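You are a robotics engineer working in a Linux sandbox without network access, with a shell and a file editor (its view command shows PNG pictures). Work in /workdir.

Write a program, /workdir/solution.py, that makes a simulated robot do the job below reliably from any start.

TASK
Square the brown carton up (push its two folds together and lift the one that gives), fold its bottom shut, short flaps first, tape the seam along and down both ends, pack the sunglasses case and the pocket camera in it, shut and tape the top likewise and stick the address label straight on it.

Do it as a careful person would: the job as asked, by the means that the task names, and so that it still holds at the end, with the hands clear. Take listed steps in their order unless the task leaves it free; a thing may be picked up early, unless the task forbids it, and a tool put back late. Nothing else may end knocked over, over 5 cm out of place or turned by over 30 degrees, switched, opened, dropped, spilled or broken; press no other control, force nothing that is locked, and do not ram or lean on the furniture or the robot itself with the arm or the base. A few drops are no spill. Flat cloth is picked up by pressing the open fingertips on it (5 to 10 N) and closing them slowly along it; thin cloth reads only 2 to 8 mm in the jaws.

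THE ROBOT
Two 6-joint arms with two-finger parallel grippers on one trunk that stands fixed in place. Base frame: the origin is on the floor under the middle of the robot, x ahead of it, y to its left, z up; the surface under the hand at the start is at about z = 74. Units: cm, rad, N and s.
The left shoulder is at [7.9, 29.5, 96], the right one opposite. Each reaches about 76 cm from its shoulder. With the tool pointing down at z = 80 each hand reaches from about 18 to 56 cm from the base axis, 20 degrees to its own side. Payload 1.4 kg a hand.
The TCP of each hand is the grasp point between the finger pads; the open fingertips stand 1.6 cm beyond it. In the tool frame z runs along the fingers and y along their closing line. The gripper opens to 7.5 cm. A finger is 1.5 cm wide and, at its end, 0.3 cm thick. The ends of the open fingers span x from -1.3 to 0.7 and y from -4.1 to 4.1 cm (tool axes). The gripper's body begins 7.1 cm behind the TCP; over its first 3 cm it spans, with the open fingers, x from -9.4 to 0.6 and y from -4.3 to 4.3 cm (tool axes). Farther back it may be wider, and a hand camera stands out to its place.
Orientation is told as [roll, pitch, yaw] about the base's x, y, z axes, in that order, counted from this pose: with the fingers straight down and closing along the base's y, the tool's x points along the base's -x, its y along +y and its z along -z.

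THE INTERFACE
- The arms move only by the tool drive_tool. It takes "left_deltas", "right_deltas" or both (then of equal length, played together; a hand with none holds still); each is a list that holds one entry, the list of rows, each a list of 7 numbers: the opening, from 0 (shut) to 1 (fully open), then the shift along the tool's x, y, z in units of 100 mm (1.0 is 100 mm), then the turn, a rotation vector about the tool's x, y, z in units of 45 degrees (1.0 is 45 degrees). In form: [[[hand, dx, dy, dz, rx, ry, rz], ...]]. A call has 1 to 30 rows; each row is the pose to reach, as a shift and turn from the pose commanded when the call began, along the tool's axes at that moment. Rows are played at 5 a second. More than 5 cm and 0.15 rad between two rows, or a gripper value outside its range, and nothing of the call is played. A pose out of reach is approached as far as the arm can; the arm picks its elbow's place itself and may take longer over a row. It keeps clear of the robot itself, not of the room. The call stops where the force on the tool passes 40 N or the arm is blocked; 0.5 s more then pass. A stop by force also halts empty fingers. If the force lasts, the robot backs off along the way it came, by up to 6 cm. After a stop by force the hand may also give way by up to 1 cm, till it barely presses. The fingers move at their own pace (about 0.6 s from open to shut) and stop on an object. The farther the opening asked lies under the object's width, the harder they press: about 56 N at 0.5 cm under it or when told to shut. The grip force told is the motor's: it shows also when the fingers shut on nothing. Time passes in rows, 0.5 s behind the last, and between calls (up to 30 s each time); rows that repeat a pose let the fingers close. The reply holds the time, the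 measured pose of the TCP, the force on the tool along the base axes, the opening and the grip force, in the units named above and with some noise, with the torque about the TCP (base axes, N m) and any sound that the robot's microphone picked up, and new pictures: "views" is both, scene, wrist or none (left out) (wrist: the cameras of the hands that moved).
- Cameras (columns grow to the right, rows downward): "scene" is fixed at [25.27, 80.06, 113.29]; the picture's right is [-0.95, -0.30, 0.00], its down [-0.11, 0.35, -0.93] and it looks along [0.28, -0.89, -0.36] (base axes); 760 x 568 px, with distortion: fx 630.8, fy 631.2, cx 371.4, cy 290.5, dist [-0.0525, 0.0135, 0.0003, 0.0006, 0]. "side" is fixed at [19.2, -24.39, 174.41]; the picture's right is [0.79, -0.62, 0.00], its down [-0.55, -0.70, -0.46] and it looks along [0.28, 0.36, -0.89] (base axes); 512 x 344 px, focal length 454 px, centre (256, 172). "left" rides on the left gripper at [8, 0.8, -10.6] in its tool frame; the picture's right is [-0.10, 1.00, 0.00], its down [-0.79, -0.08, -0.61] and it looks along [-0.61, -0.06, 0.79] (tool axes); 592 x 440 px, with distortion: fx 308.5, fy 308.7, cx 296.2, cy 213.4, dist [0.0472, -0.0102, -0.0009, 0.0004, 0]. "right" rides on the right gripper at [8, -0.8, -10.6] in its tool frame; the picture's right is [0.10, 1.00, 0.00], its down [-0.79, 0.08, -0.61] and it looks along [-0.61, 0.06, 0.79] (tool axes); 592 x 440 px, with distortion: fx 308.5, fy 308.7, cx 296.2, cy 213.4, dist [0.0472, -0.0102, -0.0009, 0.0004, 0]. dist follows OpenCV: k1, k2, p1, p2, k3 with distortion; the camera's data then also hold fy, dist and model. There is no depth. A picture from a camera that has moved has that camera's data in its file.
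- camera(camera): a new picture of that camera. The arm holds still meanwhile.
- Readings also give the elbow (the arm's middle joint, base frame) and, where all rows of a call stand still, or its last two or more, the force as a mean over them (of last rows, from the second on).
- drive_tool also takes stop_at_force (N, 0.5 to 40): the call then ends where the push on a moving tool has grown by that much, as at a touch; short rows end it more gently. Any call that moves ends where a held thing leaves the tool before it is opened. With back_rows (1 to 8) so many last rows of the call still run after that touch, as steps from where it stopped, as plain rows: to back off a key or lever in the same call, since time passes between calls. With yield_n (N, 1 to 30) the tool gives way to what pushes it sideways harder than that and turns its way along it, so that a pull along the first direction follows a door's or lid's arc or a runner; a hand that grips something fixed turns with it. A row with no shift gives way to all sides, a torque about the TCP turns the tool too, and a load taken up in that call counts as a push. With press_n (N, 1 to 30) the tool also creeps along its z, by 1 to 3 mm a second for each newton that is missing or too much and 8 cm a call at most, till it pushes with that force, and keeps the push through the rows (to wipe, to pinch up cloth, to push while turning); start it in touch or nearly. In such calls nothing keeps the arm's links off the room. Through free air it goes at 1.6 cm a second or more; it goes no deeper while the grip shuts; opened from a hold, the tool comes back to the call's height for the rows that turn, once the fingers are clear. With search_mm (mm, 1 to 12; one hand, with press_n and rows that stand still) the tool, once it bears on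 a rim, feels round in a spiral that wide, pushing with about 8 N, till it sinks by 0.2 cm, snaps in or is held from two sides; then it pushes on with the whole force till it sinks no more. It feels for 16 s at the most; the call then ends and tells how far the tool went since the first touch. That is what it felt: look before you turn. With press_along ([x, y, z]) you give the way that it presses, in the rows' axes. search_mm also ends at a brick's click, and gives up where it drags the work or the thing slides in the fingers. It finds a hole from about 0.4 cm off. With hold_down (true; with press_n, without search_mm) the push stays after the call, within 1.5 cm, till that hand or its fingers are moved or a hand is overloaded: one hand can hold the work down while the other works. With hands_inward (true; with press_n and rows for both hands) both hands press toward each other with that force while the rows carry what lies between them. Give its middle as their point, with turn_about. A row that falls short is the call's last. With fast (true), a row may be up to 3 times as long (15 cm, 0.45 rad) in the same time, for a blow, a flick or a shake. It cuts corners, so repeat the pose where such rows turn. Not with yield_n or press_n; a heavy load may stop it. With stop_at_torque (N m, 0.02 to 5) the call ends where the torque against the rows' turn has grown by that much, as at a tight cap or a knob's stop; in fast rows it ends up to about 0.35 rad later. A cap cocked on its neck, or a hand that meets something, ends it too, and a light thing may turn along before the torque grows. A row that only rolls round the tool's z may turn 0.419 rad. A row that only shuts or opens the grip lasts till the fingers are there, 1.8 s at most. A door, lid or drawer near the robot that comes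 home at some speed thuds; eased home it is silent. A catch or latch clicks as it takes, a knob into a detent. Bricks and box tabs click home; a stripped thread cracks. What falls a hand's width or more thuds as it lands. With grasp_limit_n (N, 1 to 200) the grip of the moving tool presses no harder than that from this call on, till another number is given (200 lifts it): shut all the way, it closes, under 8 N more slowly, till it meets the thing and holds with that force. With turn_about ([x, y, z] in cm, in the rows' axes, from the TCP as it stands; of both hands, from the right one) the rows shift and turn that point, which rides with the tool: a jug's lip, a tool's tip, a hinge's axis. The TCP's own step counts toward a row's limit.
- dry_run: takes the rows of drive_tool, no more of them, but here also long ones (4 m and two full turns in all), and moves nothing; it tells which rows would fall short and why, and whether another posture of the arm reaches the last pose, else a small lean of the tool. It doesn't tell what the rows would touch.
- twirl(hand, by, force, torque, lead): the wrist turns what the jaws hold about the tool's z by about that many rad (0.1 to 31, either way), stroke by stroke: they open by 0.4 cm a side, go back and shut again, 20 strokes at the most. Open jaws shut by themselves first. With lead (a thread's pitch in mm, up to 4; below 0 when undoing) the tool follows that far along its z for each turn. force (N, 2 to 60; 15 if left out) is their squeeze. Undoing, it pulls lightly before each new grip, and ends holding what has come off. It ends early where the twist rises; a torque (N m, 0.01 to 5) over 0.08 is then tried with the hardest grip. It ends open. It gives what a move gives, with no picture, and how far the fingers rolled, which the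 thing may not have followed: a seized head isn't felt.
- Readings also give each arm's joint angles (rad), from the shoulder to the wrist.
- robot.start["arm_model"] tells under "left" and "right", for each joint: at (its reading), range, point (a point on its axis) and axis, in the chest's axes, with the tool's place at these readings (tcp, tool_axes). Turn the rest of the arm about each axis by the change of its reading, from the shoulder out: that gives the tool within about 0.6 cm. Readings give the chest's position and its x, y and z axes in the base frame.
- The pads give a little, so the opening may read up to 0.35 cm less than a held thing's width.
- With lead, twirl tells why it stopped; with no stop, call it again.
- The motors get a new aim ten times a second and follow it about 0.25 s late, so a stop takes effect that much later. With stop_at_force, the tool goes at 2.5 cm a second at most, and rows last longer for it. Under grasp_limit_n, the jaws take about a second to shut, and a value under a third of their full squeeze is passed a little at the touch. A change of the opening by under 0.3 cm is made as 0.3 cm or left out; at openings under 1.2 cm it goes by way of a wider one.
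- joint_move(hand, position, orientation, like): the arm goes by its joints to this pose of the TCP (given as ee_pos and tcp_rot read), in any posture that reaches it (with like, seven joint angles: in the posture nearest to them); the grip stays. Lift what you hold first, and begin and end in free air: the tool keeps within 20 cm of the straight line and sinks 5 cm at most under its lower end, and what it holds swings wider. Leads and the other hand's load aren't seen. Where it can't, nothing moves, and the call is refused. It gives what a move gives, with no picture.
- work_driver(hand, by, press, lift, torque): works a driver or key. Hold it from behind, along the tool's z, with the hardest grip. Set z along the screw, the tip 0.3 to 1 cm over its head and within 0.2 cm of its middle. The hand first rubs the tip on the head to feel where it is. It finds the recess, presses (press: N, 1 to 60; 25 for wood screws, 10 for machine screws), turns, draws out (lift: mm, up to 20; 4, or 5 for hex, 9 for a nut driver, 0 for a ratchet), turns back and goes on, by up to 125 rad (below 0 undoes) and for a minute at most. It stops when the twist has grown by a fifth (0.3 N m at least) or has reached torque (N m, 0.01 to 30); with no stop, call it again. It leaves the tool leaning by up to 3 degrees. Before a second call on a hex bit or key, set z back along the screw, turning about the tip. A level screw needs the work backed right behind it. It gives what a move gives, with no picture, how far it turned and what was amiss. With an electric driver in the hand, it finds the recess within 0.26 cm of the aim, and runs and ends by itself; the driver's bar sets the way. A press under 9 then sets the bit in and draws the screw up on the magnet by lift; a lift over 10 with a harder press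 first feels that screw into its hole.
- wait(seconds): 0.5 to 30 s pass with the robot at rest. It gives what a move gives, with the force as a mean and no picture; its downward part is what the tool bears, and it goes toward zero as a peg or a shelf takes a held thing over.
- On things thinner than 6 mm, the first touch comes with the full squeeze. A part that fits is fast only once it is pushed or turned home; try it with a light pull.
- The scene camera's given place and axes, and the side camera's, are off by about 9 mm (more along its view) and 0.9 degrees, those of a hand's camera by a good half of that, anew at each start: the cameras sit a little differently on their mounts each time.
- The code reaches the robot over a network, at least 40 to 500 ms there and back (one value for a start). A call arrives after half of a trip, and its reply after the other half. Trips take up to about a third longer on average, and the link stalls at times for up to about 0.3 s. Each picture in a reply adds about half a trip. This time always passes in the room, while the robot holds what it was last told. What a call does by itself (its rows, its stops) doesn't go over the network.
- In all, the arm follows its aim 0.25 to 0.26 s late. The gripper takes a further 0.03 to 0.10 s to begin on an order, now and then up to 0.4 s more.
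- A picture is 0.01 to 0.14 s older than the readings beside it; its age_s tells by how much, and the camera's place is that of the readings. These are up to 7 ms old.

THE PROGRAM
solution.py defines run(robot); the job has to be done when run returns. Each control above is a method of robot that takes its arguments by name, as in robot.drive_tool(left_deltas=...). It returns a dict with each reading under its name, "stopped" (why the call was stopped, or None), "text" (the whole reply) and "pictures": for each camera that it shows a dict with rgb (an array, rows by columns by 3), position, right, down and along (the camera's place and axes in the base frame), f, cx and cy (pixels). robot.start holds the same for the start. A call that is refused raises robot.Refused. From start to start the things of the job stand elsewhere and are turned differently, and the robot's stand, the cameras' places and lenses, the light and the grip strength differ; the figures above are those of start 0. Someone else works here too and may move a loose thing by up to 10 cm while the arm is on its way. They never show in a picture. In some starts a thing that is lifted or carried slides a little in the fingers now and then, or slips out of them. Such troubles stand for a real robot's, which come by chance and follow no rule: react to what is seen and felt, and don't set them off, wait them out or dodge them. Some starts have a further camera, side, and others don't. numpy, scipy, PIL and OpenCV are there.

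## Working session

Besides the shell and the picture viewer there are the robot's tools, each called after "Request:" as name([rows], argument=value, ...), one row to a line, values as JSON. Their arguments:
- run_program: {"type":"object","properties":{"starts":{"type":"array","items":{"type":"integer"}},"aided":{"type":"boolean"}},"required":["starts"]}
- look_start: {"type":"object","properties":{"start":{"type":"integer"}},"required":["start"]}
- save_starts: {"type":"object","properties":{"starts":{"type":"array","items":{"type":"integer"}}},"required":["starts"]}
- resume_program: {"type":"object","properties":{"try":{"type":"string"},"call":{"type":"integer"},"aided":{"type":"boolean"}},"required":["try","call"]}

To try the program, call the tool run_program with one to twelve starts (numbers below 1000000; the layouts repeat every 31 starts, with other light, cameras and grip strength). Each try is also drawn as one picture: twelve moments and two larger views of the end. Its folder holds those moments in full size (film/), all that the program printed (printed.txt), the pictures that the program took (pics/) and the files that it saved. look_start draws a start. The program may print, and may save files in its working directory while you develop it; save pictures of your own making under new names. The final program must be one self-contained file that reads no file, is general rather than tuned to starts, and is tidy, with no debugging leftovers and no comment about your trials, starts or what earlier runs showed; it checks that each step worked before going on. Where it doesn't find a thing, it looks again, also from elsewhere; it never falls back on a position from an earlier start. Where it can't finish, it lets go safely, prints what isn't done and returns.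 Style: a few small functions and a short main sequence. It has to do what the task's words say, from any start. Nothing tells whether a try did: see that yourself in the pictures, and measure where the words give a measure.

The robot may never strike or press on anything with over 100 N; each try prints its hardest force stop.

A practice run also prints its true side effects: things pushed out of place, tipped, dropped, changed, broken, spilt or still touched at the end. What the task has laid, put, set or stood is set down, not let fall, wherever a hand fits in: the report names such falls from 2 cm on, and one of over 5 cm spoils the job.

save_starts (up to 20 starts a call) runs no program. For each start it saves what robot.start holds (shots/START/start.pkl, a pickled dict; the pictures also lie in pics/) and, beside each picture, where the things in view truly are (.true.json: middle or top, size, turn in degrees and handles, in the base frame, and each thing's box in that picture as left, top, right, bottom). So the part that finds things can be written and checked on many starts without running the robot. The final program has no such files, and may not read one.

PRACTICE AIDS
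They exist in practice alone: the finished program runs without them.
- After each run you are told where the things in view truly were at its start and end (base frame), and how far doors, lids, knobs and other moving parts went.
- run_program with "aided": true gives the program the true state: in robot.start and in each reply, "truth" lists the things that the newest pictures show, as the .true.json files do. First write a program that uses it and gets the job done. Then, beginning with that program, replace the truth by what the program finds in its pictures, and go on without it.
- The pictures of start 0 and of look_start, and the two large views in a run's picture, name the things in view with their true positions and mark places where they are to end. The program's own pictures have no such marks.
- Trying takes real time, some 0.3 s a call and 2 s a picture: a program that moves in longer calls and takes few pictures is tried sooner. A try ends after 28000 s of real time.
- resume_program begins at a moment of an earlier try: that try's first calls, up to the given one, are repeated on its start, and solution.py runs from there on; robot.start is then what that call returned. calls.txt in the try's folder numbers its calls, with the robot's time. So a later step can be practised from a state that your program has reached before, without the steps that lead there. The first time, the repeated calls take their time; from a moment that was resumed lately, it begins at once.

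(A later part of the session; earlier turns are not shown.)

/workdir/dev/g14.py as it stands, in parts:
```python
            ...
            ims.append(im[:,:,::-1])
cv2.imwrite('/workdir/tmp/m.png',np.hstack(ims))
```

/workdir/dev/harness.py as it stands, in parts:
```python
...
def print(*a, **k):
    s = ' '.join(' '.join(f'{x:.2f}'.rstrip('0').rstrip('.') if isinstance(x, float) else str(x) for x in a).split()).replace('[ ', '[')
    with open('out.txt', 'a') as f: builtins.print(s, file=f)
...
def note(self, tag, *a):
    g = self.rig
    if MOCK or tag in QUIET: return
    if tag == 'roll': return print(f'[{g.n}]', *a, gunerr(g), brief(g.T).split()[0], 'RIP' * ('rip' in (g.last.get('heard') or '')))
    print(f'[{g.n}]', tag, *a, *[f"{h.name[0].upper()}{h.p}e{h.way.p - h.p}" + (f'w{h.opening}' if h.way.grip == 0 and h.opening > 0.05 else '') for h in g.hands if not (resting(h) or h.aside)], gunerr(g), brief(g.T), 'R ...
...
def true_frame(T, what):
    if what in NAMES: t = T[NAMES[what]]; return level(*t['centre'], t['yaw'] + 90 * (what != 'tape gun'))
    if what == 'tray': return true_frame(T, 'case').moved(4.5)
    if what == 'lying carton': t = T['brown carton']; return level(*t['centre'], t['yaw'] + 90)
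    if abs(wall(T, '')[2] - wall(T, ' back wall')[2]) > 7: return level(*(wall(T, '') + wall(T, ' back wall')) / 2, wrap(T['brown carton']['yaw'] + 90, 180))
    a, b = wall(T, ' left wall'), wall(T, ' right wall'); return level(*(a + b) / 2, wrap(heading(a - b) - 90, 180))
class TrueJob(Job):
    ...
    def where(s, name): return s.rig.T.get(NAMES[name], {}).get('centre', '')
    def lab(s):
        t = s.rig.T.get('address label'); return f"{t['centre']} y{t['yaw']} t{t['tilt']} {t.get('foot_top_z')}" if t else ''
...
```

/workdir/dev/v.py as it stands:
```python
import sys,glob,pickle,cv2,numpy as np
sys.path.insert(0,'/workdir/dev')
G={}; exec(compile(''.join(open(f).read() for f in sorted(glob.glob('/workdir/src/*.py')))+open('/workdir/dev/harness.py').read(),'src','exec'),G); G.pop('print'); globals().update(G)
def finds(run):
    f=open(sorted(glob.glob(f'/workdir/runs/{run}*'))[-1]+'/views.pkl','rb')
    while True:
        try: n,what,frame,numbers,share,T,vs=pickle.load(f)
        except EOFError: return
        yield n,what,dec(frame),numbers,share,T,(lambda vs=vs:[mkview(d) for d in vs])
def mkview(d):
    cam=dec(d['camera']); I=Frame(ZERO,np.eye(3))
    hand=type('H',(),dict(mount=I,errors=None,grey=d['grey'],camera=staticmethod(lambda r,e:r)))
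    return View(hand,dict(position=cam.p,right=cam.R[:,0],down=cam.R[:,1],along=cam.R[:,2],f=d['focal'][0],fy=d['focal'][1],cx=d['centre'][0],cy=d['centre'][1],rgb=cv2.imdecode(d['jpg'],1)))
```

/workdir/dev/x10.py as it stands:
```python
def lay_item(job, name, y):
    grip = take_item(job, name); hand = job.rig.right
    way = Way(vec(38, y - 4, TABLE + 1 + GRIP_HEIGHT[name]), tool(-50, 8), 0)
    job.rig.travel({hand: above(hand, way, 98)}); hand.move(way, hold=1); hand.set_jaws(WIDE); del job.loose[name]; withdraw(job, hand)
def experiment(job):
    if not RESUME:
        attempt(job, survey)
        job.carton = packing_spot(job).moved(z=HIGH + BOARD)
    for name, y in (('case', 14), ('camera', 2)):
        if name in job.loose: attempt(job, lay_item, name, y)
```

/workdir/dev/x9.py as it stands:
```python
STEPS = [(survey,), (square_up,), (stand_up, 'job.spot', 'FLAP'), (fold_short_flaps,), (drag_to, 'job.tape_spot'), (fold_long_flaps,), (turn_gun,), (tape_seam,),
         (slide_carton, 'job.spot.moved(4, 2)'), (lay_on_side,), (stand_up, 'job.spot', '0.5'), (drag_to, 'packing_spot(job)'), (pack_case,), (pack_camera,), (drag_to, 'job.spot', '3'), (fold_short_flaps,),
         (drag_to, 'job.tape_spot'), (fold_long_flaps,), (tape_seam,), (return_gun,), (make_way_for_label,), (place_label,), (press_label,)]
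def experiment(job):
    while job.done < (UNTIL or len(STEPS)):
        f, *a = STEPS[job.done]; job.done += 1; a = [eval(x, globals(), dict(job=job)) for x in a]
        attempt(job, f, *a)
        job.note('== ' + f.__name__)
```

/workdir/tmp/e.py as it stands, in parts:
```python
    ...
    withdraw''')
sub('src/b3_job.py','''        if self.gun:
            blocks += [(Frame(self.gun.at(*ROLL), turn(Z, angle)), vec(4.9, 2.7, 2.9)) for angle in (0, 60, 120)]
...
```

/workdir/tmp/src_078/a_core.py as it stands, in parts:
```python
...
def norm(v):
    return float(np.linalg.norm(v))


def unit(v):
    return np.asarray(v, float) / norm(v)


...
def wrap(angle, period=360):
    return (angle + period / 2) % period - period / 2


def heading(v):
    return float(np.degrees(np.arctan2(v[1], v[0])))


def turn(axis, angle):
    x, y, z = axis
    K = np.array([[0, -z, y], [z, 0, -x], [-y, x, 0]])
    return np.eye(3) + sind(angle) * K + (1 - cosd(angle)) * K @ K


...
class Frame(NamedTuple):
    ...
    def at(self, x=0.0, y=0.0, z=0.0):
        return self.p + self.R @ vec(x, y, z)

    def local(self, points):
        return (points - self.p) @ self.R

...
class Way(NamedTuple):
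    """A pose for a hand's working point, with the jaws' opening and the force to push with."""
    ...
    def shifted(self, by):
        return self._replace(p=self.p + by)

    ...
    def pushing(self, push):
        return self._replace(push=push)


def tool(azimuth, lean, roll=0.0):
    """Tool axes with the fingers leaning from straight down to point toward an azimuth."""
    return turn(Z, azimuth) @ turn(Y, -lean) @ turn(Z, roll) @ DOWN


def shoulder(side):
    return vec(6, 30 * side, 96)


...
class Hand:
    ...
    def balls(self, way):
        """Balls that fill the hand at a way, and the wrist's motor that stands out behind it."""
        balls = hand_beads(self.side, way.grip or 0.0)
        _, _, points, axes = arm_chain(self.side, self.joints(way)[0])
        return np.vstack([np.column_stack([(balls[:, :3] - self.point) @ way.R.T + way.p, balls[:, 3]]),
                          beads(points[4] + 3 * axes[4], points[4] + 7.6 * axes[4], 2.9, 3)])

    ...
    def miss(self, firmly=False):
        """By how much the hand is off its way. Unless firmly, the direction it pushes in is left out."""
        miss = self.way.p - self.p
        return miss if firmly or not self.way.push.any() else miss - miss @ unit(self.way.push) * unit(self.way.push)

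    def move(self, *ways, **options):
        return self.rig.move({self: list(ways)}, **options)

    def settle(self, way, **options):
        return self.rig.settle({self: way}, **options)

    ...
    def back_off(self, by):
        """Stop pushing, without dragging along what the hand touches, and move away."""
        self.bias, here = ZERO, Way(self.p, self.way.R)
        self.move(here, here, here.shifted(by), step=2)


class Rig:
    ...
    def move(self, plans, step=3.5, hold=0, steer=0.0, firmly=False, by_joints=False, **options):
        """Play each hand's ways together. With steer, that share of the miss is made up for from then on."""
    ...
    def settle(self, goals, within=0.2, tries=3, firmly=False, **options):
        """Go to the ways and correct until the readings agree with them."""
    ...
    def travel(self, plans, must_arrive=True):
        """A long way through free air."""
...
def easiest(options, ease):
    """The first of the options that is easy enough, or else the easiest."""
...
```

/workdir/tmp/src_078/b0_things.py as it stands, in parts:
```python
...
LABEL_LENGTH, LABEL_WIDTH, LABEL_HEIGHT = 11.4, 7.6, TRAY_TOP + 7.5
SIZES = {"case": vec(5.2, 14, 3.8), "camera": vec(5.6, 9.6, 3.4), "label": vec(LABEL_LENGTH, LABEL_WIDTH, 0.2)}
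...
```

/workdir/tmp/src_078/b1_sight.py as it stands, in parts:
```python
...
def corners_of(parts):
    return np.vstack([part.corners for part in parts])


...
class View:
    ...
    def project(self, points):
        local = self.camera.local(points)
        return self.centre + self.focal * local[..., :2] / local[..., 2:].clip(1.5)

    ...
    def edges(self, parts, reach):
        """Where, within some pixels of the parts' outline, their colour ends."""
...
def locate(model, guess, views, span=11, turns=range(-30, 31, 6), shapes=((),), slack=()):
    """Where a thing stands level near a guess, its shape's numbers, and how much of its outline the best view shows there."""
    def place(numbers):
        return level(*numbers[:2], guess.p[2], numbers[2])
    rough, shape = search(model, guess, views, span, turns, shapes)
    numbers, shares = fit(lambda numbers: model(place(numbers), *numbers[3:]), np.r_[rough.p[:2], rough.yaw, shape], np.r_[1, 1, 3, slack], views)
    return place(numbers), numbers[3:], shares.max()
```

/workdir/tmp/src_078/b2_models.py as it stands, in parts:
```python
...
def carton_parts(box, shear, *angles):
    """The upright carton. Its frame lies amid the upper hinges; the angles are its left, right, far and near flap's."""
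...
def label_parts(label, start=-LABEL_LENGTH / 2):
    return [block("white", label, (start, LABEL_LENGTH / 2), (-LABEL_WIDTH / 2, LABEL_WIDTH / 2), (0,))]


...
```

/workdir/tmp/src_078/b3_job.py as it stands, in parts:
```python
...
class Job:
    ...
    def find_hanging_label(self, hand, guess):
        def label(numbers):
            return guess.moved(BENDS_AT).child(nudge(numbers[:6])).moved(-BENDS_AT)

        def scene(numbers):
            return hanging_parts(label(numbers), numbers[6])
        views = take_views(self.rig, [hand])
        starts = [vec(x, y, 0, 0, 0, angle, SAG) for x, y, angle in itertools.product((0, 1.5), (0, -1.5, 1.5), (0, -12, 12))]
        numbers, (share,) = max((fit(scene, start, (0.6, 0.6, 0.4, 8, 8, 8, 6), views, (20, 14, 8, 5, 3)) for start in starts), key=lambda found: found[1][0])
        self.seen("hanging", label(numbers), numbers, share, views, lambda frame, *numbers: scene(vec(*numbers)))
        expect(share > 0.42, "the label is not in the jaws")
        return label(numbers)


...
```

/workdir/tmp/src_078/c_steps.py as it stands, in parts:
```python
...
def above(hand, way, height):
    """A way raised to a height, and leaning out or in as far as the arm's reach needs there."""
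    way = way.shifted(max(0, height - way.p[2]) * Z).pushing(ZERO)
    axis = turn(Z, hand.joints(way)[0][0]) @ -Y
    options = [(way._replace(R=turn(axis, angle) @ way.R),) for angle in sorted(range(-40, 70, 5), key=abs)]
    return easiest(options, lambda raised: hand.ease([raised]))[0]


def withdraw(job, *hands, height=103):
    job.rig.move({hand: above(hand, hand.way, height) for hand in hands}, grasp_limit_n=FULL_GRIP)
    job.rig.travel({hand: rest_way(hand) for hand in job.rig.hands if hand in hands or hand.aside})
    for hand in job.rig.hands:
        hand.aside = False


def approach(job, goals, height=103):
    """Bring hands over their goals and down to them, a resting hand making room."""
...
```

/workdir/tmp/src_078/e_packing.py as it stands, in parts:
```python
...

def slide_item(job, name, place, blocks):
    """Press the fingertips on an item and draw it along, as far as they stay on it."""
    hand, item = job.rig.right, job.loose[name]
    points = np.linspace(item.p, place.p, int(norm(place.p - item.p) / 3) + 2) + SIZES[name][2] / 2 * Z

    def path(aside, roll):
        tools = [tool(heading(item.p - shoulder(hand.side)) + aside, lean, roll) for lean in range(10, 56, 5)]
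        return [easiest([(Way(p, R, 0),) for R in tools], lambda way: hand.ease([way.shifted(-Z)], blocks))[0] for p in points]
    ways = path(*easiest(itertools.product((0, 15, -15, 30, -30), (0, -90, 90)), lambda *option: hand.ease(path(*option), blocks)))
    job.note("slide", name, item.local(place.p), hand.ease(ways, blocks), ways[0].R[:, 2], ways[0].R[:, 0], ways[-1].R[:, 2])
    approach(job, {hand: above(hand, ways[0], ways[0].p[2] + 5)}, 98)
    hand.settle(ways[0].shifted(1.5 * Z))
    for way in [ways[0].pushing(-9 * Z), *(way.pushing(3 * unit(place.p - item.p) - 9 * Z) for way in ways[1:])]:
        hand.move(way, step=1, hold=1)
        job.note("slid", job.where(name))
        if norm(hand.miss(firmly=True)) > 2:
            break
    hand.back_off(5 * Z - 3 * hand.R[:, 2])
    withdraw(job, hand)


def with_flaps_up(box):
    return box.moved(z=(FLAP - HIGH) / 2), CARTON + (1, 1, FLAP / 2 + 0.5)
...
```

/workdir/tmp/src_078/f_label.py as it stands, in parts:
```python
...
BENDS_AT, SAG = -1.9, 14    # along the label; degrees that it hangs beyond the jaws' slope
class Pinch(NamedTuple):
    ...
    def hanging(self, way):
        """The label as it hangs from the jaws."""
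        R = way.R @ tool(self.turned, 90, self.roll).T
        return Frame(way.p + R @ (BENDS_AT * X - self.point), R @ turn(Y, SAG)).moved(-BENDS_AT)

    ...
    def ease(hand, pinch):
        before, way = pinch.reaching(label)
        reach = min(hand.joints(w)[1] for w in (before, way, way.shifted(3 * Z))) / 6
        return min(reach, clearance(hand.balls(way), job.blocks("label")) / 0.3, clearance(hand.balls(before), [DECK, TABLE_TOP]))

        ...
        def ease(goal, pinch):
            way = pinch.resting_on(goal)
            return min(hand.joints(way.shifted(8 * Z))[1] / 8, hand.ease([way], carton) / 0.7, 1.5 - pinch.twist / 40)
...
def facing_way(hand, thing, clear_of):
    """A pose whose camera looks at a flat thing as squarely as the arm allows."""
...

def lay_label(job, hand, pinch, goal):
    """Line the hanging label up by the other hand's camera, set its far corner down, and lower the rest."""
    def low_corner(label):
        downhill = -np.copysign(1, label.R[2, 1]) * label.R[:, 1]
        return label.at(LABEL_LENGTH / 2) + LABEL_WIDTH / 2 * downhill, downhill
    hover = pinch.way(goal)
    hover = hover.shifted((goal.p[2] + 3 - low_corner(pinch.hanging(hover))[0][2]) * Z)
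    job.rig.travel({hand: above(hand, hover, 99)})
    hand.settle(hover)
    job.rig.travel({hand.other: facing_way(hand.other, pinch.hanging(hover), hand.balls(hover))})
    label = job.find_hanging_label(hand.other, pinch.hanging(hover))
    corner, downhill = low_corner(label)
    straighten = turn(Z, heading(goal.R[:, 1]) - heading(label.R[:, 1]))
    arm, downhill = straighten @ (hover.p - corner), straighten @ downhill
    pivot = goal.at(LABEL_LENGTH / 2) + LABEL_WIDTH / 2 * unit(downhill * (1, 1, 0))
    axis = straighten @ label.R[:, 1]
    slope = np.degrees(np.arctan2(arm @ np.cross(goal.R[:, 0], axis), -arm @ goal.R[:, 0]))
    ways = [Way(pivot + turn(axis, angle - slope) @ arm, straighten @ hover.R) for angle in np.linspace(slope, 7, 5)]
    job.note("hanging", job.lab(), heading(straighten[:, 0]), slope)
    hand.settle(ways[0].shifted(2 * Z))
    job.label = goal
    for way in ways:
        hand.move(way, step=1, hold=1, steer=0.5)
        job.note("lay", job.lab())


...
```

```bash
cd /workdir && for s in 94 99 101 96; do echo "# $s"; grep -E "\] (grip|gripped|slide|STOP|heard|released|TROUBLE|seen c(ase|amera))|^pack" runs/078_start$s/out.txt | grep -v -E "heard (rip|snap)" | sed -E 's/ C\[.*//' | cut -c1-130 | awk -F'[][]' '$2>400 || $2==""' | head -24; done; dev/r 078_start99 541 547 200
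```

```text
# 94
[453] seen case [37. -25.6] -7 q100 err[-0.1 -0.3]1
[454] grip case 1.1 [0. -1.4 -0.6] [-0. -0.2 -1. ]
[457] seen case [36.9 -25.7] -7 q100 err[-0.2 -0.4]1
[460] gripped [37.5, -25.3, 77.1] R[36.7 -27.2 76.3]e[0. 0.1 0.2]w5.17
[462] STOP stopped in row 6 (right hand): the held thing left the tool; the commanded pose is now the measured one []
pack_case: stopped in row 6 (right hand): the held thing left the tool; the commanded pose is now the measured one
[464] TROUBLE R[36.5 -27.3 85.5]e[-0. -0. 0.]
[477] seen case [36.8 -25.8] -8 q100 err[-0.1 -0.3]1
[478] grip case 1.02 [-0. -1.4 -1. ] [-0. -0.2 -1. ]
[481] seen case [36.7 -25.9] -8 q100 err[-0.3 -0.4]1
[484] gripped [37.1, -25.4, 77.1] R[36.4 -27.3 75.9]e[0.1 0. 0.2]w5.17
[495] released [38.7, 3.0, 76.6] R[37.4 4.1 76.4]e[-0.4 -0.4 -0.4]
[516] seen camera [28.8 -24.2] -7 q80 err[-0.2 -0.1]1
[517] grip camera 1.5 [0. -1. -0.8] [-0. -0.2 -1. ]
[520] seen camera [28.7 -24.4] -8 q64 err[-0.2 -0.3]0
[523] gripped [29.2, -24.1, 76.9] R[28.4 -25.4 76. ]e[0.2 0.1 0.1]w5.59
[534] released [40.4, 5.3, 76.4] R[39.2 6.1 76.8]e[-0.1 -0.4 -0.9]
# 99
[496] seen case [39. -30.1] 4 q97 err[-0.2 0.2]0
[497] grip case 1.1 [-0. -1.4 -0.6] [-0. -0.2 -1. ]
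[500] seen case [38.8 -30.1] 4 q100 err[-0.4 0.2]-0
[504] gripped [39.0, -29.9, 77.1] R[38.7 -31.5 76.3]e[0.1 -0. 0.2]w5.16
[515] released [36.2, 1.0, 76.6] R[35.5 2.4 76.3]e[-0.3 -0.3 -0.3]
[536] seen camera [30.7 -30.5] 4 q85 err[-0.2 0.4]-0
[537] grip camera 1.5 [-0. -1. -0.8] [-0. -0.2 -1. ]
[540] seen camera [30.4 -30.6] 3 q72 err[-0.5 0.3]-1
[543] gripped [30.7, -30.5, 76.9] R[30.3 -31.6 76. ]e[0.1 0.1 0.1]w5.57
[545] STOP stopped in row 6 (right hand): the held thing left the tool; the commanded pose is now the measured one []
pack_camera: stopped in row 6 (right hand): the held thing left the tool; the commanded pose is now the measured one
[547] TROUBLE R[30.3 -31.6 85.9]e[0. -0. -0.]
[570] seen camera [30.4 -30.5] 3 q78 err[-0.3 0.4]-0
[571] grip camera 1.5 [-0. -1. -0.8] [-0. -0.2 -1. ]
[574] seen camera [30.2 -30.6] 2 q70 err[-0.4 0.3]-1
[579] gripped [30.7, -30.5, 76.9] R[30.2 -31.6 76.3]e[0. 0. -0.2]w5.57
[581] STOP stopped in row 6 (right hand): the held thing left the tool; the commanded pose is now the measured one []
pack_camera: stopped in row 6 (right hand): the held thing left the tool; the commanded pose is now the measured one
[583] TROUBLE R[30.3 -31.6 85.7]e[0. 0. 0.]
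[606] seen camera [30.2 -30.7] 4 q83 err[-0.2 0.4]-1
[607] grip camera 1.5 [0. -1. -0.8] [-0. -0.2 -1. ]
[610] seen camera [30. -30.8] 4 q65 err[-0.5 0.3]-1
[613] gripped [30.5, -30.7, 76.9] R[30.1 -31.7 76. ]e[0. -0.1 0.1]w5.57
[624] released [38.7, 3.8, 76.4] R[38.1 4.5 76.8]e[-0.3 -0.4 -0.9]
# 101
[508] seen case [51. -12.3] 3 q100 err[0.3 -0.2]1
[509] grip case 1.1 [-0. -1.4 -0.6] [-0. -0.2 -1. ]
[512] seen case [51.2 -12.2] 3 q98 err[0.5 -0.1]1
[517] gripped [49.8, -12.3, 77.1] R[51.2 -13.8 76.3]e[0. 0.2 0.2]w5.17
[530] released [38.2, 11.5, 76.6] R[38.6 13.4 76.4]e[-0.3 -0.4 -0.5]
[552] seen camera [42.7 -12.5] 3 q88 err[0.4 -0.2]1
[553] grip camera 1.5 [0. -2.1 -0.8] [-0. -0.2 -1. ]
[556] seen camera [42.8 -12.4] 3 q62 err[0.5 -0.1]1
[561] gripped [41.7, -12.6, 76.9] R[43.1 -14.4 76.3]e[-0.1 -0.1 -0.2]w5.58
[563] STOP stopped in row 7 (right hand): the held thing left the tool; the commanded pose is now the measured one []
pack_camera: stopped in row 7 (right hand): the held thing left the tool; the commanded pose is now the measured one
[565] TROUBLE R[43.1 -14.4 86.5]e[0. -0. -0.]
[588] seen camera [42.7 -13. ] -1 q86 err[0.3 -0.2]1
[589] grip camera 1.5 [-0. -2.1 -0.8] [-0. -0.2 -1. ]
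[592] seen camera [42.8 -12.8] 0 q52 err[0.4 -0. ]2
[597] gripped [41.7, -13.1, 76.9] R[42.8 -14.8 76.4]e[-0.1 -0.2 -0.3]w5.58
[610] released [40.4, 13.1, 76.4] R[40.7 15.3 77.2]e[-0.5 -0.7 -1.2]
[795] TROUBLE R[37.8 2.3 100.5]e[-0.1 0.1 0.1]
# 96
[445] seen case [45.1 -20.9] -4 q100 err[0.4 -0. ]1
[446] grip case 1.1 [-0. -1.4 -0.6] [-0. -0.2 -1. ]
[449] seen case [44.9 -21. ] -4 q97 err[0.2 -0.1]1
[454] gripped [43.7, -20.8, 77.1] R[44.9 -22.2 76.8]e[-0. -0.1 -0.3]w5.17
[465] released [35.1, 6.8, 76.6] R[35.5 8.1 76.1]e[-0.1 -0.3 -0.2]
[486] seen camera [36.9 -20.2] -5 q86 err[0.4 -0. ]0
[487] grip camera 1.5 [-0. -1. -0.8] [-0. -0.2 -1. ]
[490] seen camera [36.6 -20.3] -4 q71 err[0.2 -0.1]1
[493] gripped [42.5, -23.7, 76.9] R[36.5 -21.3 76. ]e[0. 0.1 0.1]
pack_camera: the camera is not in the jaws
[494] TROUBLE R[36.5 -21.3 76. ]e[0. 0.1 0.1]
[517] seen camera [44.3 -23.7] -8 q79 err[0.7 0. ]-1
[518] grip camera 1.5 [0. 1. -0.8] [-0. 0.2 -1. ]
[521] seen camera [44. -23.8] -6 q63 err[0.4 -0.1]1
[524] gripped [42.5, -23.7, 76.9] R[44. -22.9 75.9]e[0.2 0. 0.2]w5.61
[535] released [37.2, 8.5, 76.4] R[37.9 9.6 76.6]e[-0.1 -0.3 -0.7]
[543] gripped [30.7, -30.5, 76.9] R[30.3 -31.6 76. ]e[0.1 0.1 0.1]w5.57 C[41.3,4.7,79.2]y-54t90 ltf=1 lw=88 rtf=-1
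[545] STOP stopped in row 6 (right hand): the held thing left the tool; the commanded pose is now the measured one []
pack_camera: stopped in row 6 (right hand): the held thing left the tool; the commanded pose is now the measured one
[547] TROUBLE R[30.3 -31.6 85.9]e[0. -0. -0.] C[41.3,4.7,79.2]y-54t90 ltf=1 lw=88 rtf=-1
```

```bash
cd /workdir/dev && cat > g16.py <<'E'
from v import *
import time
R=[]
opts={'now':(4,6,6,6,6),'a':(1,1,1,1,1),'b':(0.2,0.2,0.2,0.2,0.2),'c':(0.2,6,6,6,6),'d':(4,0.2,0.2,0.2,0.2)}
ims=[]
for d in sorted(glob.glob('/workdir/runs/07[78]_*')):
    run=d.split('/')[-1]; F=list(finds(run)); k=[i for i,f in enumerate(F) if f[1]=='hanging']
    if not k: continue
    n,what,frame,numbers,share,T,mk=F[k[-1]-1]; views=mk(); t=true_frame(T,'carton'); row=[]
    for name,slack in opts.items():
        f,sh,q=locate(carton_parts,frame,views,2,(-4,0,4),[(0,90,90,90,90)],slack); row+=[wrap(f.yaw-t.yaw,180),q*100]
        if run[4:] in('start93','start102') and name in('now','b'):
            for v in views:
                P=carton_parts(f,*sh); E=v.edges(P,3); im=v.rgb.copy(); px=v.project(E.mix@corners_of(P))
                for p,w in zip(px,E.weight): cv2.circle(im,tuple(np.int32(p*16).tolist()),22,(0,255,0) if w>0 else (255,0,0),-1,cv2.LINE_AA,4)
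                ims.append(im[:260,100:500,::-1])
    R.append(row); print(run,round(t.yaw),len(views),np.array(row))
R=np.array(R); print(R.mean(0),R.std(0))
cv2.imwrite('/workdir/tmp/m.png',np.vstack([np.hstack(ims[k:k+4]) for k in range(0,len(ims)//4*4,4)]))
E
python3 g16.py
```

```text
077_start67 -39 2 [ 1.1 73.2  1.  72.   0.8 71.7  0.8 73.4  1.1 71. ]
077_start71 -2 2 [ 2.2 68.5  1.9 63.   1.8 62.4  1.8 79.2  1.8 59.1]
077_start73 -43 2 [ 0.1 68.   0.4 66.3  0.4 58.2 -0.7 68.   0.2 62.7]
077_start75 -49 2 [-0.9 62.4 -1.  62.5 -1.2 61.2 -1.2 62.3 -0.8 64.3]
077_start78 -40 2 [ 0.8 69.5  1.  62.6  1.  60.1  0.7 60.8  1.  66.6]
077_start84 -41 3 [ 1.4 64.5  1.6 61.3  1.5 74.4  1.7 75.4  1.6 59.2]
077_start85 -39 2 [ 1.2 78.8  1.3 79.7  0.9 79.7  1.1 79.6  1.4 75.8]
077_start87 -37 2 [ 0.7 77.5  1.8 61.6  1.6 65.4  1.6 66.7  0.6 68.1]
077_start88 -38 2 [ 0.9 75.6  1.3 66.4  1.6 60.2  1.3 63.2  0.6 66.3]
078_start100 -40 2 [ 0.4 77.7  0.9 65.7  1.2 57.8  1.  57.8 -0.5 63.9]
078_start101 -42 2 [ 0.6 75.2  0.6 73.   0.8 69.6  1.1 67.1  0.7 72.3]
078_start102 -2 2 [ 2.3 58.5  1.9 46.3  1.7 43.4  1.8 47.6  0.7 58.7]
078_start105 -43 2 [ 0.1 74.6  0.  75.4 -0.  67.8 -0.1 71.   0.1 75.8]
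078_start111 -39 2 [ 1.  75.9  1.4 67.1  1.4 66.8  1.2 71.5  1.3 66.5]
078_start93 -1 3 [ 3.7 77.1  4.1 71.1  3.6 67.5  2.9 72.4  3.9 75.2]
078_start94 -41 2 [ 1.2 67.9  1.7 57.1  1.4 55.8  1.  57.7  1.6 56.5]
078_start95 -39 2 [ 0.6 62.3  1.4 58.1  1.2 54.5  0.2 53.1  1.4 54.4]
078_start96 -38 2 [ 1.2 62.7  2.7 71.1  3.1 68.2  2.5 71.5  0.7 63.3]
078_start97 -40 2 [ 1.  71.8  0.7 71.   1.1 61.9  1.  62.5  1.  68.2]
078_start99 -39 2 [ 0.8 64.8  1.2 59.8  1.4 59.2  1.2 61.6  1.3 63. ]
[ 1.  70.3  1.3 65.5  1.3 63.3  1.1 66.1  1.  65.5] [0.9 6.1 1.  7.3 1.  7.8 0.9 8.2 0.9 6.1]
```

View /workdir/tmp/m.png

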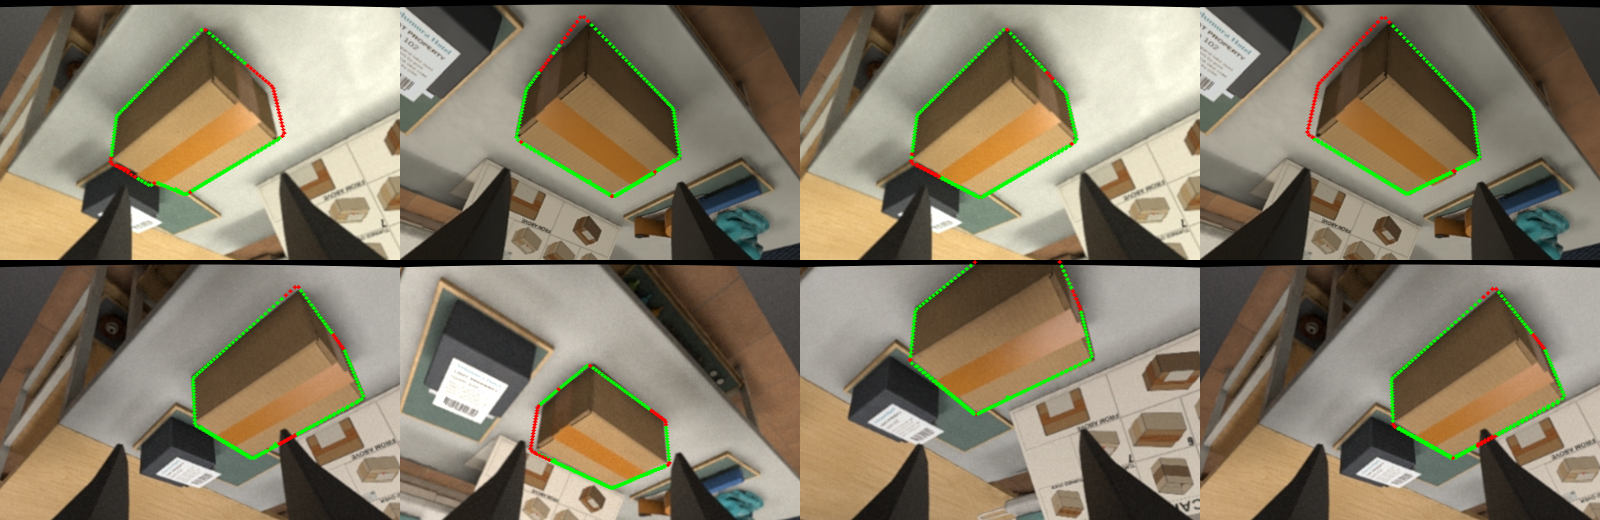

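```bash
cd /workdir && python3 - <<'E'
import sys
sys.path.insert(0,'/workdir/dev'); from ed import *
fn('src/f_label.py','lay_label','''
def lay_label(job, hand, pinch, goal):
    """Line the hanging label up by the other hand's camera, set its far end down, and lower the rest."""
    hover = pinch.way(goal)
    hover = hover.shifted((goal.p[2] + 3 - corners_of(label_parts(pinch.hanging(hover)))[:, 2].min()) * Z)
    job.rig.travel({hand: above(hand, hover, 99)})
    hand.settle(hover)
    job.rig.travel({hand.other: facing_way(hand.other, pinch.hanging(hover), hand.balls(hover))})
    label = job.find_hanging_label(hand.other, pinch.hanging(hover))
    straighten = turn(Z, goal.yaw - heading(label.R @ turn(Y, -SAG) @ X))    # it lies down in line with the end that is held
    from_bend = straighten @ (hover.p - label.at(BENDS_AT)) + LABEL_WIDTH / 2 * abs(label.R[2, 1]) * Z
    ways = [Way(goal.at(LABEL_LENGTH / 2) + (BENDS_AT - LABEL_LENGTH / 2) * goal.R @ turn(Y, slope) @ X + from_bend, straighten @ hover.R)
            for slope in np.linspace(pinch.pitch + SAG, 1, 5)]
    job.note("hanging", job.lab(), heading(straighten[:, 0]))
    hand.settle(ways[0].shifted(2 * Z))
    job.label = goal
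    for way in ways:
        hand.move(way, step=1, hold=1, steer=0.5)
        job.note("lay", job.lab())
''')
sub('src/b3_job.py','(0.6, 0.6, 0.4, 8, 8, 8, 6)','(0.6, 0.6, 0.4, 3, 5, 8, 6)')
fn('src/e_packing.py','slide_item','''
def slide_item(job, name, place, blocks):
    """Press the fingertips on an item and draw it along, as far as they stay on it."""
    hand, item = job.rig.right, job.loose[name]
    points = np.linspace(item.p, place.p, int(norm(place.p - item.p) / 3) + 2) + SIZES[name][2] / 2 * Z

    def path(aside, roll):
        tools = [tool(heading(item.p - shoulder(hand.side)) + aside, lean, roll) for lean in range(10, 56, 5)]
        ways = [easiest([(Way(p, R, 0),) for R in tools], lambda way: hand.ease([way.shifted(-Z)], blocks))[0] for p in points]
        return [ways[0].shifted(-back * ways[0].R[:, 2]) for back in (8, 2)] + ways
    over, near, *ways = path(*easiest(itertools.product((0, 15, -15, 30, -30), (0, -90, 90)), lambda *option: hand.ease(path(*option), blocks)))
    job.note("slide", name, item.local(place.p), hand.ease([over, near, *ways], blocks), ways[0].R[:, 2], ways[0].R[:, 0], ways[-1].R[:, 2])
    approach(job, {hand: over}, 98)
    hand.settle(near)
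    for way in [ways[0].pushing(-9 * Z), *(way.pushing(3 * unit(place.p - item.p) - 9 * Z) for way in ways[1:])]:
        hand.move(way, step=1, hold=1)
        job.note("slid", job.where(name))
        if norm(hand.miss(firmly=True)) > 2:
            break
    hand.back_off(5 * Z - 3 * hand.R[:, 2])
    withdraw(job, hand)
''')
E
grep -n -E "== make_way|== drag_to" runs/078_start{93,102,103,100}/out.txt | cut -c1-70; sed -n 185,191p runs/078_start103/out.txt | cut -c1-120; sed -n '486,494p' runs/078_start103/calls.txt | cut -c1-80;  sed -n '898,903p' runs/078_start93/calls.txt | cut -c1-60; sed -n '792,797p' runs/078_start102/calls.txt | cut -c1-60; dev/mk x9.py; TAGS="slide" dev/mock 0 9 10 23 18 22 25 26 11 13 2>&1 | tail -40 | cut -c1-150
```

```text
runs/078_start93/out.txt:66:[217] == drag_to C[34.2,8.4,86.1]y-131t90 
runs/078_start93/out.txt:178:[464] == drag_to C[43.7,8.7,79.2]y-55t90 
runs/078_start93/out.txt:236:[626] == drag_to C[45.2,5.9,79.2]y-89t90 
runs/078_start93/out.txt:259:[693] == drag_to C[45.0,-0.5,79.2]y-131t9
runs/078_start93/out.txt:357:[902] == make_way_for_label C[54.9,8.6,79
runs/078_start102/out.txt:64:[198] == drag_to C[33.2,4.2,86.1]y-132t90
runs/078_start102/out.txt:175:[433] == drag_to C[42.0,4.1,79.2]y-56t90
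runs/078_start102/out.txt:210:[529] == drag_to C[43.6,0.3,79.2]y-90t90
runs/078_start102/out.txt:233:[596] == drag_to C[44.3,-4.9,79.2]y-131t
runs/078_start102/out.txt:331:[795] == make_way_for_label C[46.8,0.0,7
runs/078_start103/out.txt:68:[218] == drag_to C[40.0,13.5,86.1]y-131t9
runs/078_start103/out.txt:182:[468] == drag_to C[48.2,13.9,79.2]y-54t9
runs/078_start100/out.txt:66:[215] == drag_to C[33.7,4.9,86.1]y-131t90
runs/078_start100/out.txt:178:[453] == drag_to C[42.8,4.6,79.2]y-55t90
runs/078_start100/out.txt:208:[538] == drag_to C[44.4,0.8,79.2]y-89t90
runs/078_start100/out.txt:231:[606] == drag_to C[44.6,-5.0,79.2]y-131t
runs/078_start100/out.txt:323:[784] == make_way_for_label C[44.9,-5.2,
[475] grip case 1.47 [0. -3.1 -1. ] [0. 0.1 -1. ] C[48.2,13.9,79.2]y-54t90 bbf=90 fbf=90 ftf=1 lbf=90 lw=87 rbf=90
[478] seen case [56. -16.2] -88 q67 err[0.4 -0.3]1
pack_case: the fingers did not get round the case
[480] TROUBLE R[52.9 -16.3 78.6]e[0. 0. -2.5] C[48.2,13.9,79.2]y-54t90 bbf=90 fbf=90 ftf=1 lbf=90 lw=87 rbf=90
[490] seen carton [41.9 9.3] 36 [0. 6. -1. 3. -2.] q72 err[0.6 0.6]0
[493] seen case [54.4 -22. ] -90 q65 err[0.2 -0.4]-1
[494] slide case [-5. -0. 0.] 0.84 [0.7 -0.2 -0.7] [-0.4 -0.9 -0. ] [0.2 -0.1 -1. ] C[48.2,13.9,79.2]y-54t90 bbf=90 fbf=
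486 949.8 s drive_tool
487 952.6 s drive_tool
488 954.1 s wait
489 954.4 s camera
490 955.0 s camera
491 958.4 s drive_tool
492 959.8 s wait
493 960.2 s camera
494 963.4 s drive_tool
898 1669.6 s drive_tool
899 1672.6 s drive_tool
900 1674.0 s wait
901 1674.2 s camera
902 1674.8 s camera
903 1677.6 s drive_tool
792 1431.7 s drive_tool
793 1433.0 s wait
794 1433.2 s camera
795 1433.6 s camera
796 1436.4 s drive_tool
797 1437.7 s wait
10 slide case [ 0. -3.  0.] 1.0 [ 0.3  0.1 -0.9] [-0.9 -0.3 -0.3] [ 0.2  0.  -1. ]
10 slide camera [ 2.5 -3.   0. ] 1.0 [ 0.4  0.2 -0.9] [-0.8 -0.4 -0.4] [ 0.2  0.1 -1. ]
0 slide case [-0.  6.  0.] 1.0 [ 0.4  0.4 -0.8] [-0.6 -0.6 -0.6] [ 0.4  0.4 -0.8]
0 slide camera [12.5  6.   0. ] 0.9 [ 0.7  0.4 -0.6] [-0.5  0.9 -0. ] [ 0.3  0.2 -0.9]
23 slide camera [ 5. -0.  0.] 1.0 [ 0.4  0.1 -0.9] [-0.2  1.  -0. ] [ 0.3  0.1 -1. ]
9 slide camera [ 5. -0.  0.] 1.0 [ 0.4  0.  -0.9] [-0.  1. -0.] [ 0.3  0.  -1. ]
11 slide camera [ 0. -3.  0.] 1.0 [ 0.3  0.1 -0.9] [-0.9 -0.3 -0.3] [ 0.2  0.1 -1. ]
calls 553 seconds 951.0
grip_gun l.things 10 0:-0.1@1406 9:-0.1@1406 10:-0.1@1406 11:-0.1@1406 13:-0.1@1406
release_gun l.things 10 0:-0.1@1419 9:-0.1@1419 10:-0.1@1419 11:-0.1@1419 13:-0.1@1419
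grip_item r.reach 2 0:1.5@1707 23:2.1@1707
pack r.reach 1 0:2.7@1755
grip_item r.things 7 9:-0.1@1708 13:-0.1@1708 18:-0.1@1708 22:-0.1@1708 23:-0.1@1708
crease_walls l.things 1 18:-0.4@1121
stand_up r.deck 2 22:0.0@1180 13:0.2@1179
lay_strip arms 3 13:0.7@1576 11:0.9@1576 26:0.9@1576
```

```bash
cd /workdir && sed 's/^def experiment(job):/def experiment(job):\n    job.done -= 1/' dev/x9.py | sed 's/while job.done < (UNTIL or len(STEPS)):/until = 14 if job.done < 14 else len(STEPS)\n    while job.done < until:/' > dev/x10.py && tail -9 dev/x10.py && dev/mk x10.py 078_start93 903 078_start102 796 078_start103 487 078_start100 785 && sed -n 785p runs/078_start100/calls.txt && python3 -c "
import runpy; runpy.run_path('solution.py'); print('ok')"
```

```text
         (slide_carton, 'job.spot.moved(4, 2)'), (lay_on_side,), (stand_up, 'job.spot', '0.5'), (drag_to, 'packing_spot(job)'), (pack_case,), (pack_camera,), (drag_to, 'job.spot', '3'), (fold_short_flaps,),
         (drag_to, 'job.tape_spot'), (fold_long_flaps,), (tape_seam,), (return_gun,), (make_way_for_label,), (place_label,), (press_label,)]
def experiment(job):
    job.done -= 1
    until = 14 if job.done < 14 else len(STEPS)
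    while job.done < until:
        f, *a = STEPS[job.done]; job.done += 1; a = [eval(x, globals(), dict(job=job)) for x in a]
        attempt(job, f, *a)
        job.note('== ' + f.__name__)
785 1368.0 s drive_tool
ok
```

Request:
resume_program(try="078_start93", call=903, aided=true)

```text
start 93: the program ran to its end; ended at 1795 s after 68 calls; force stops 0; side effects: none; picture: runs/079_start93/film.png
truly, at the start (base frame, cm): brown carton middle [47.4, 25.4, 74.2], turned -90.0 degrees; sunglasses case middle [64.2, -14.2, 77.1], turned 96.0 degrees; brown carton inside top [42.9, 25.4, 81.3], turned -90.0 degrees; pocket camera middle [72.4, -13.3, 76.9], turned 96.0 degrees; address label middle [52.4, -15.5, 82.7], turned 96.0 degrees; brown carton back bottom flap middle [38.7, 11.4, 75.1], turned to 0.0 degrees (shut 90.0, open 0.0); brown carton front bottom flap middle [38.7, 25.4, 74.2], turned to 0.0 degrees (shut 90.0, open 0.0); brown carton left bottom flap middle [39.1, 28.4, 74.8], turned to 0.0 degrees (shut 90.0, open 0.0); brown carton back wall middle [47.4, 11.4, 75.1], turned to 178.0 degrees (shut 90.0, open 0.0); brown carton right wall middle [47.4, 8.4, 74.4], turned to 2.0 degrees (shut 90.0, open 0.0); brown carton left wall middle [47.4, 28.4, 74.8], turned to 2.0 degrees (shut 90.0, open 0.0); brown carton back top flap middle [56.0, 11.4, 75.1], turned to 0.0 degrees (shut 90.0, open 0.0); brown carton right top flap middle [55.6, 8.4, 74.4], turned to -0.0 degrees (shut 90.0, open 0.0); label feeder middle [49.9, -15.8, 78.9], turned 96.0 degrees; brown carton front top flap middle [56.0, 25.4, 74.2], turned to 0.0 degrees (shut 90.0, open 0.0); brown carton left top flap middle [55.6, 28.4, 74.8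], turned to 0.0 degrees (shut 90.0, open 0.0)
truly, at the end (base frame, cm): brown carton middle [54.9, 8.6, 79.2], turned -91.0 degrees; sunglasses case middle [43.6, 10.7, 76.6], turned 89.0 degrees; brown carton inside top [47.8, 8.7, 74.8], turned -91.0 degrees; pocket camera middle [51.8, 10.7, 76.3], turned 88.0 degrees; address label middle [45.5, 7.9, 84.5], turned -2.0 degrees; brown carton back top flap middle [44.1, 8.4, 84.3], turned to 90.3 degrees (shut 90.0, open 0.0); brown carton back wall middle [40.6, 8.5, 79.2], turned to 91.6 degrees (shut 90.0, open 0.0); brown carton left top flap middle [48.0, 15.1, 83.9], turned to 89.9 degrees (shut 90.0, open 0.0); brown carton right top flap middle [47.5, 1.9, 83.9], turned to 89.9 degrees (shut 90.0, open 0.0); brown carton front top flap middle [51.4, 8.6, 84.3], turned to 90.2 degrees (shut 90.0, open 0.0); brown carton left wall middle [47.9, 18.7, 79.2], turned to 88.4 degrees (shut 90.0, open 0.0); label feeder middle [49.8, -15.8, 78.9], turned 96.0 degrees; brown carton right wall middle [47.5, -1.7, 79.2], turned to 88.4 degrees (shut 90.0, open 0.0); brown carton back bottom flap middle [44.1, 8.4, 74.2], turned to 90.0 degrees (shut 90.0, open 0.0); brown carton left bottom flap middle [48.0, 15.1, 74.5], turned to 89.7 degrees (shut 90.0, open 0.0)
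truly, parts that move: brown carton back bottom flap turns from 90 (shut) to 0 (open) degrees: 0 at the start, -6.3 to 90.3 on the way, 90 at the end; brown carton front bottom flap turns from 90 (shut) to 0 (open) degrees: 0 at the start, -3.3 to 90.4 on the way, 90 at the end; brown carton left bottom flap turns from 90 (shut) to 0 (open) degrees: 0 at the start, 0 to 147.4 on the way, 89.7 at the end; brown carton back wall turns from 90 (shut) to 0 (open) degrees: 178 at the start, 45 to 178 on the way, 91.6 at the end; brown carton right wall turns from 90 (shut) to 0 (open) degrees: 2 at the start, 2 to 135 on the way, 88.4 at the end; brown carton left wall turns from 90 (shut) to 0 (open) degrees: 2 at the start, 2 to 135 on the way, 88.4 at the end; brown carton back top flap turns from 90 (shut) to 0 (open) degrees: 0 at the start, -0.4 to 90.3 on the way, 90.3 at the end; brown carton right top flap turns from 90 (shut) to 0 (open) degrees: -0 at the start, -0 to 147.1 on the way, 89.9 at the end
```

Request:
resume_program(try="078_start102", call=796, aided=true)

```text
start 102: the program ran to its end; ended at 1563 s after 78 calls; force stops 0; side effects: none; picture: runs/080_start102/film.png
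truly, at the start (base frame, cm): brown carton middle [47.9, 15.0, 74.2], turned -85.0 degrees; sunglasses case middle [58.1, -26.8, 77.1], turned 82.0 degrees; brown carton inside top [43.5, 14.6, 81.3], turned -85.0 degrees; pocket camera middle [66.3, -28.0, 76.9], turned 82.0 degrees; address label middle [46.4, -25.2, 82.7], turned 82.0 degrees; brown carton front bottom flap middle [39.3, 14.3, 74.2], turned to 0.0 degrees (shut 90.0, open 0.0); brown carton back bottom flap middle [40.5, 0.3, 75.1], turned to 0.0 degrees (shut 90.0, open 0.0); brown carton left bottom flap middle [39.4, 17.3, 74.8], turned to 0.0 degrees (shut 90.0, open 0.0); brown carton right bottom flap middle [41.2, -2.6, 74.4], turned to -0.0 degrees (shut 90.0, open 0.0); brown carton left wall middle [47.7, 18.0, 74.8], turned to 2.0 degrees (shut 90.0, open 0.0); brown carton back wall middle [49.1, 1.1, 75.1], turned to 178.0 degrees (shut 90.0, open 0.0); label feeder middle [43.8, -24.9, 78.9], turned 82.0 degrees; brown carton right wall middle [49.4, -1.9, 74.4], turned to 2.0 degrees (shut 90.0, open 0.0); brown carton left top flap middle [55.9, 18.7, 74.8], turned to 0.0 degrees (shut 90.0, open 0.0); brown carton front top flap middle [56.5, 15.8, 74.2], turned to 0.0 degrees (shut 90.0, open 0.0); brown carton back top flap middle [57.7, 1.8, 75.1], turned to 0.0 degrees (shut 90.0, open 0.0)
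truly, at the end (base frame, cm): brown carton middle [46.6, 0.2, 79.2], turned -91.0 degrees; sunglasses case middle [35.2, 1.2, 76.6], turned 90.0 degrees; brown carton inside top [39.5, 0.3, 74.8], turned -91.0 degrees; pocket camera middle [43.0, 1.1, 76.4], turned 87.0 degrees; address label middle [37.3, -0.9, 84.5], turned -1.0 degrees; brown carton left top flap middle [39.6, 6.8, 83.9], turned to 89.9 degrees (shut 90.0, open 0.0); brown carton right top flap middle [39.3, -6.5, 83.9], turned to 89.9 degrees (shut 90.0, open 0.0); brown carton back top flap middle [35.8, 0.1, 84.3], turned to 90.2 degrees (shut 90.0, open 0.0); brown carton left wall middle [39.6, 10.3, 79.2], turned to 89.0 degrees (shut 90.0, open 0.0); brown carton right wall middle [39.3, -10.0, 79.2], turned to 89.0 degrees (shut 90.0, open 0.0); brown carton back wall middle [32.3, 0.2, 79.2], turned to 91.0 degrees (shut 90.0, open 0.0); brown carton front top flap middle [43.1, 0.2, 84.3], turned to 90.2 degrees (shut 90.0, open 0.0); label feeder middle [43.8, -24.9, 78.9], turned 82.0 degrees; brown carton left bottom flap middle [39.6, 6.8, 74.5], turned to 89.7 degrees (shut 90.0, open 0.0); brown carton back bottom flap middle [35.8, 0.1, 74.2], turned to 90.0 degrees (shut 90.0, open 0.0); brown carton front bottom flap middle [43.1, 0.2, 74.2], turned to 90.0 degrees (shut 90.0, open 0.0)
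truly, parts that move: brown carton front bottom flap turns from 90 (shut) to 0 (open) degrees: 0 at the start, 0 to 90.3 on the way, 90 at the end; brown carton back bottom flap turns from 90 (shut) to 0 (open) degrees: 0 at the start, -5.3 to 90.3 on the way, 90 at the end; brown carton left bottom flap turns from 90 (shut) to 0 (open) degrees: 0 at the start, 0 to 146.8 on the way, 89.7 at the end; brown carton right bottom flap turns from 90 (shut) to 0 (open) degrees: -0 at the start, -0 to 148.1 on the way, 89.7 at the end; brown carton left wall turns from 90 (shut) to 0 (open) degrees: 2 at the start, 2 to 135 on the way, 89 at the end; brown carton back wall turns from 90 (shut) to 0 (open) degrees: 178 at the start, 45 to 178 on the way, 91 at the end; brown carton right wall turns from 90 (shut) to 0 (open) degrees: 2 at the start, 2 to 135 on the way, 89 at the end; brown carton left top flap turns from 90 (shut) to 0 (open) degrees: 0 at the start, 0 to 138.2 on the way, 89.9 at the end
```

Request:
resume_program(try="078_start103", call=487, aided=true)

```text
start 103: the program ran to its end; ended at 1149 s after 100 calls; force stops 0; side effects: none; picture: runs/081_start103/film.png
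truly, at the start (base frame, cm): brown carton middle [53.3, 24.8, 74.2], turned -79.0 degrees; sunglasses case middle [56.9, -15.1, 77.1], turned -179.0 degrees; brown carton inside top [48.9, 24.0, 81.3], turned -79.0 degrees; pocket camera middle [56.8, -6.8, 76.9], turned -179.0 degrees; address label middle [57.1, -26.9, 82.7], turned -179.0 degrees; brown carton front bottom flap middle [44.8, 23.2, 74.2], turned to 0.0 degrees (shut 90.0, open 0.0); brown carton left bottom flap middle [44.6, 26.3, 74.8], turned to 0.0 degrees (shut 90.0, open 0.0); brown carton back bottom flap middle [47.4, 9.5, 75.1], turned to 0.0 degrees (shut 90.0, open 0.0); brown carton right bottom flap middle [48.3, 6.6, 74.4], turned to -0.0 degrees (shut 90.0, open 0.0); brown carton left wall middle [52.7, 27.8, 74.8], turned to 2.0 degrees (shut 90.0, open 0.0); label feeder middle [57.2, -29.5, 78.9], turned -179.0 degrees; brown carton back wall middle [55.8, 11.1, 75.1], turned to 178.0 degrees (shut 90.0, open 0.0); brown carton right wall middle [56.4, 8.1, 74.4], turned to 2.0 degrees (shut 90.0, open 0.0); brown carton left top flap middle [60.8, 29.3, 74.8], turned to 0.0 degrees (shut 90.0, open 0.0); brown carton front top flap middle [61.8, 26.4, 74.2], turned to 0.0 degrees (shut 90.0, open 0.0); lost property board middle [57.0, -19.6, 74.6], turned -179.0 degrees
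truly, at the end (base frame, cm): brown carton middle [48.5, 14.5, 79.2], turned -50.0 degrees; sunglasses case middle [40.5, 6.0, 76.6], turned 130.0 degrees; pocket camera middle [46.0, 11.5, 76.4], turned 127.0 degrees; address label middle [57.1, -26.9, 82.7], turned -179.0 degrees; brown carton left top flap middle [36.7, 17.4, 87.5], turned to 0.0 degrees (shut 90.0, open 0.0); brown carton back top flap middle [37.9, 4.8, 87.9], turned to 0.1 degrees (shut 90.0, open 0.0); brown carton left wall middle [36.7, 17.4, 79.2], turned to 87.2 degrees (shut 90.0, open 0.0); brown carton front top flap middle [48.5, 14.5, 87.9], turned to 0.3 degrees (shut 90.0, open 0.0); brown carton back wall middle [37.9, 4.8, 79.2], turned to 92.8 degrees (shut 90.0, open 0.0); brown carton right top flap middle [49.7, 1.8, 87.5], turned to -0.0 degrees (shut 90.0, open 0.0); brown carton left bottom flap middle [39.1, 14.8, 74.6], turned to 89.8 degrees (shut 90.0, open 0.0); brown carton back bottom flap middle [40.6, 7.1, 74.2], turned to 90.2 degrees (shut 90.0, open 0.0); brown carton front bottom flap middle [45.8, 12.2, 74.2], turned to 90.2 degrees (shut 90.0, open 0.0); brown carton right wall middle [49.7, 1.8, 79.2], turned to 87.2 degrees (shut 90.0, open 0.0); brown carton right bottom flap middle [47.3, 4.5, 74.6], turned to 89.8 degrees (shut 90.0, open 0.0)
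truly, parts that move: brown carton front bottom flap turns from 90 (shut) to 0 (open) degrees: 0 at the start, -3.1 to 90.3 on the way, 90.2 at the end; brown carton left bottom flap turns from 90 (shut) to 0 (open) degrees: 0 at the start, 0 to 147.2 on the way, 89.8 at the end; brown carton back bottom flap turns from 90 (shut) to 0 (open) degrees: 0 at the start, -12.7 to 90.3 on the way, 90.2 at the end; brown carton right bottom flap turns from 90 (shut) to 0 (open) degrees: -0 at the start, -0 to 148.9 on the way, 89.8 at the end; brown carton left wall turns from 90 (shut) to 0 (open) degrees: 2 at the start, 2 to 135 on the way, 87.2 at the end; brown carton back wall turns from 90 (shut) to 0 (open) degrees: 178 at the start, 45 to 178 on the way, 92.8 at the end; brown carton right wall turns from 90 (shut) to 0 (open) degrees: 2 at the start, 2 to 135 on the way, 87.2 at the end; brown carton left top flap turns from 90 (shut) to 0 (open) degrees: 0 at the start, 0 to 0 on the way, 0 at the end
```

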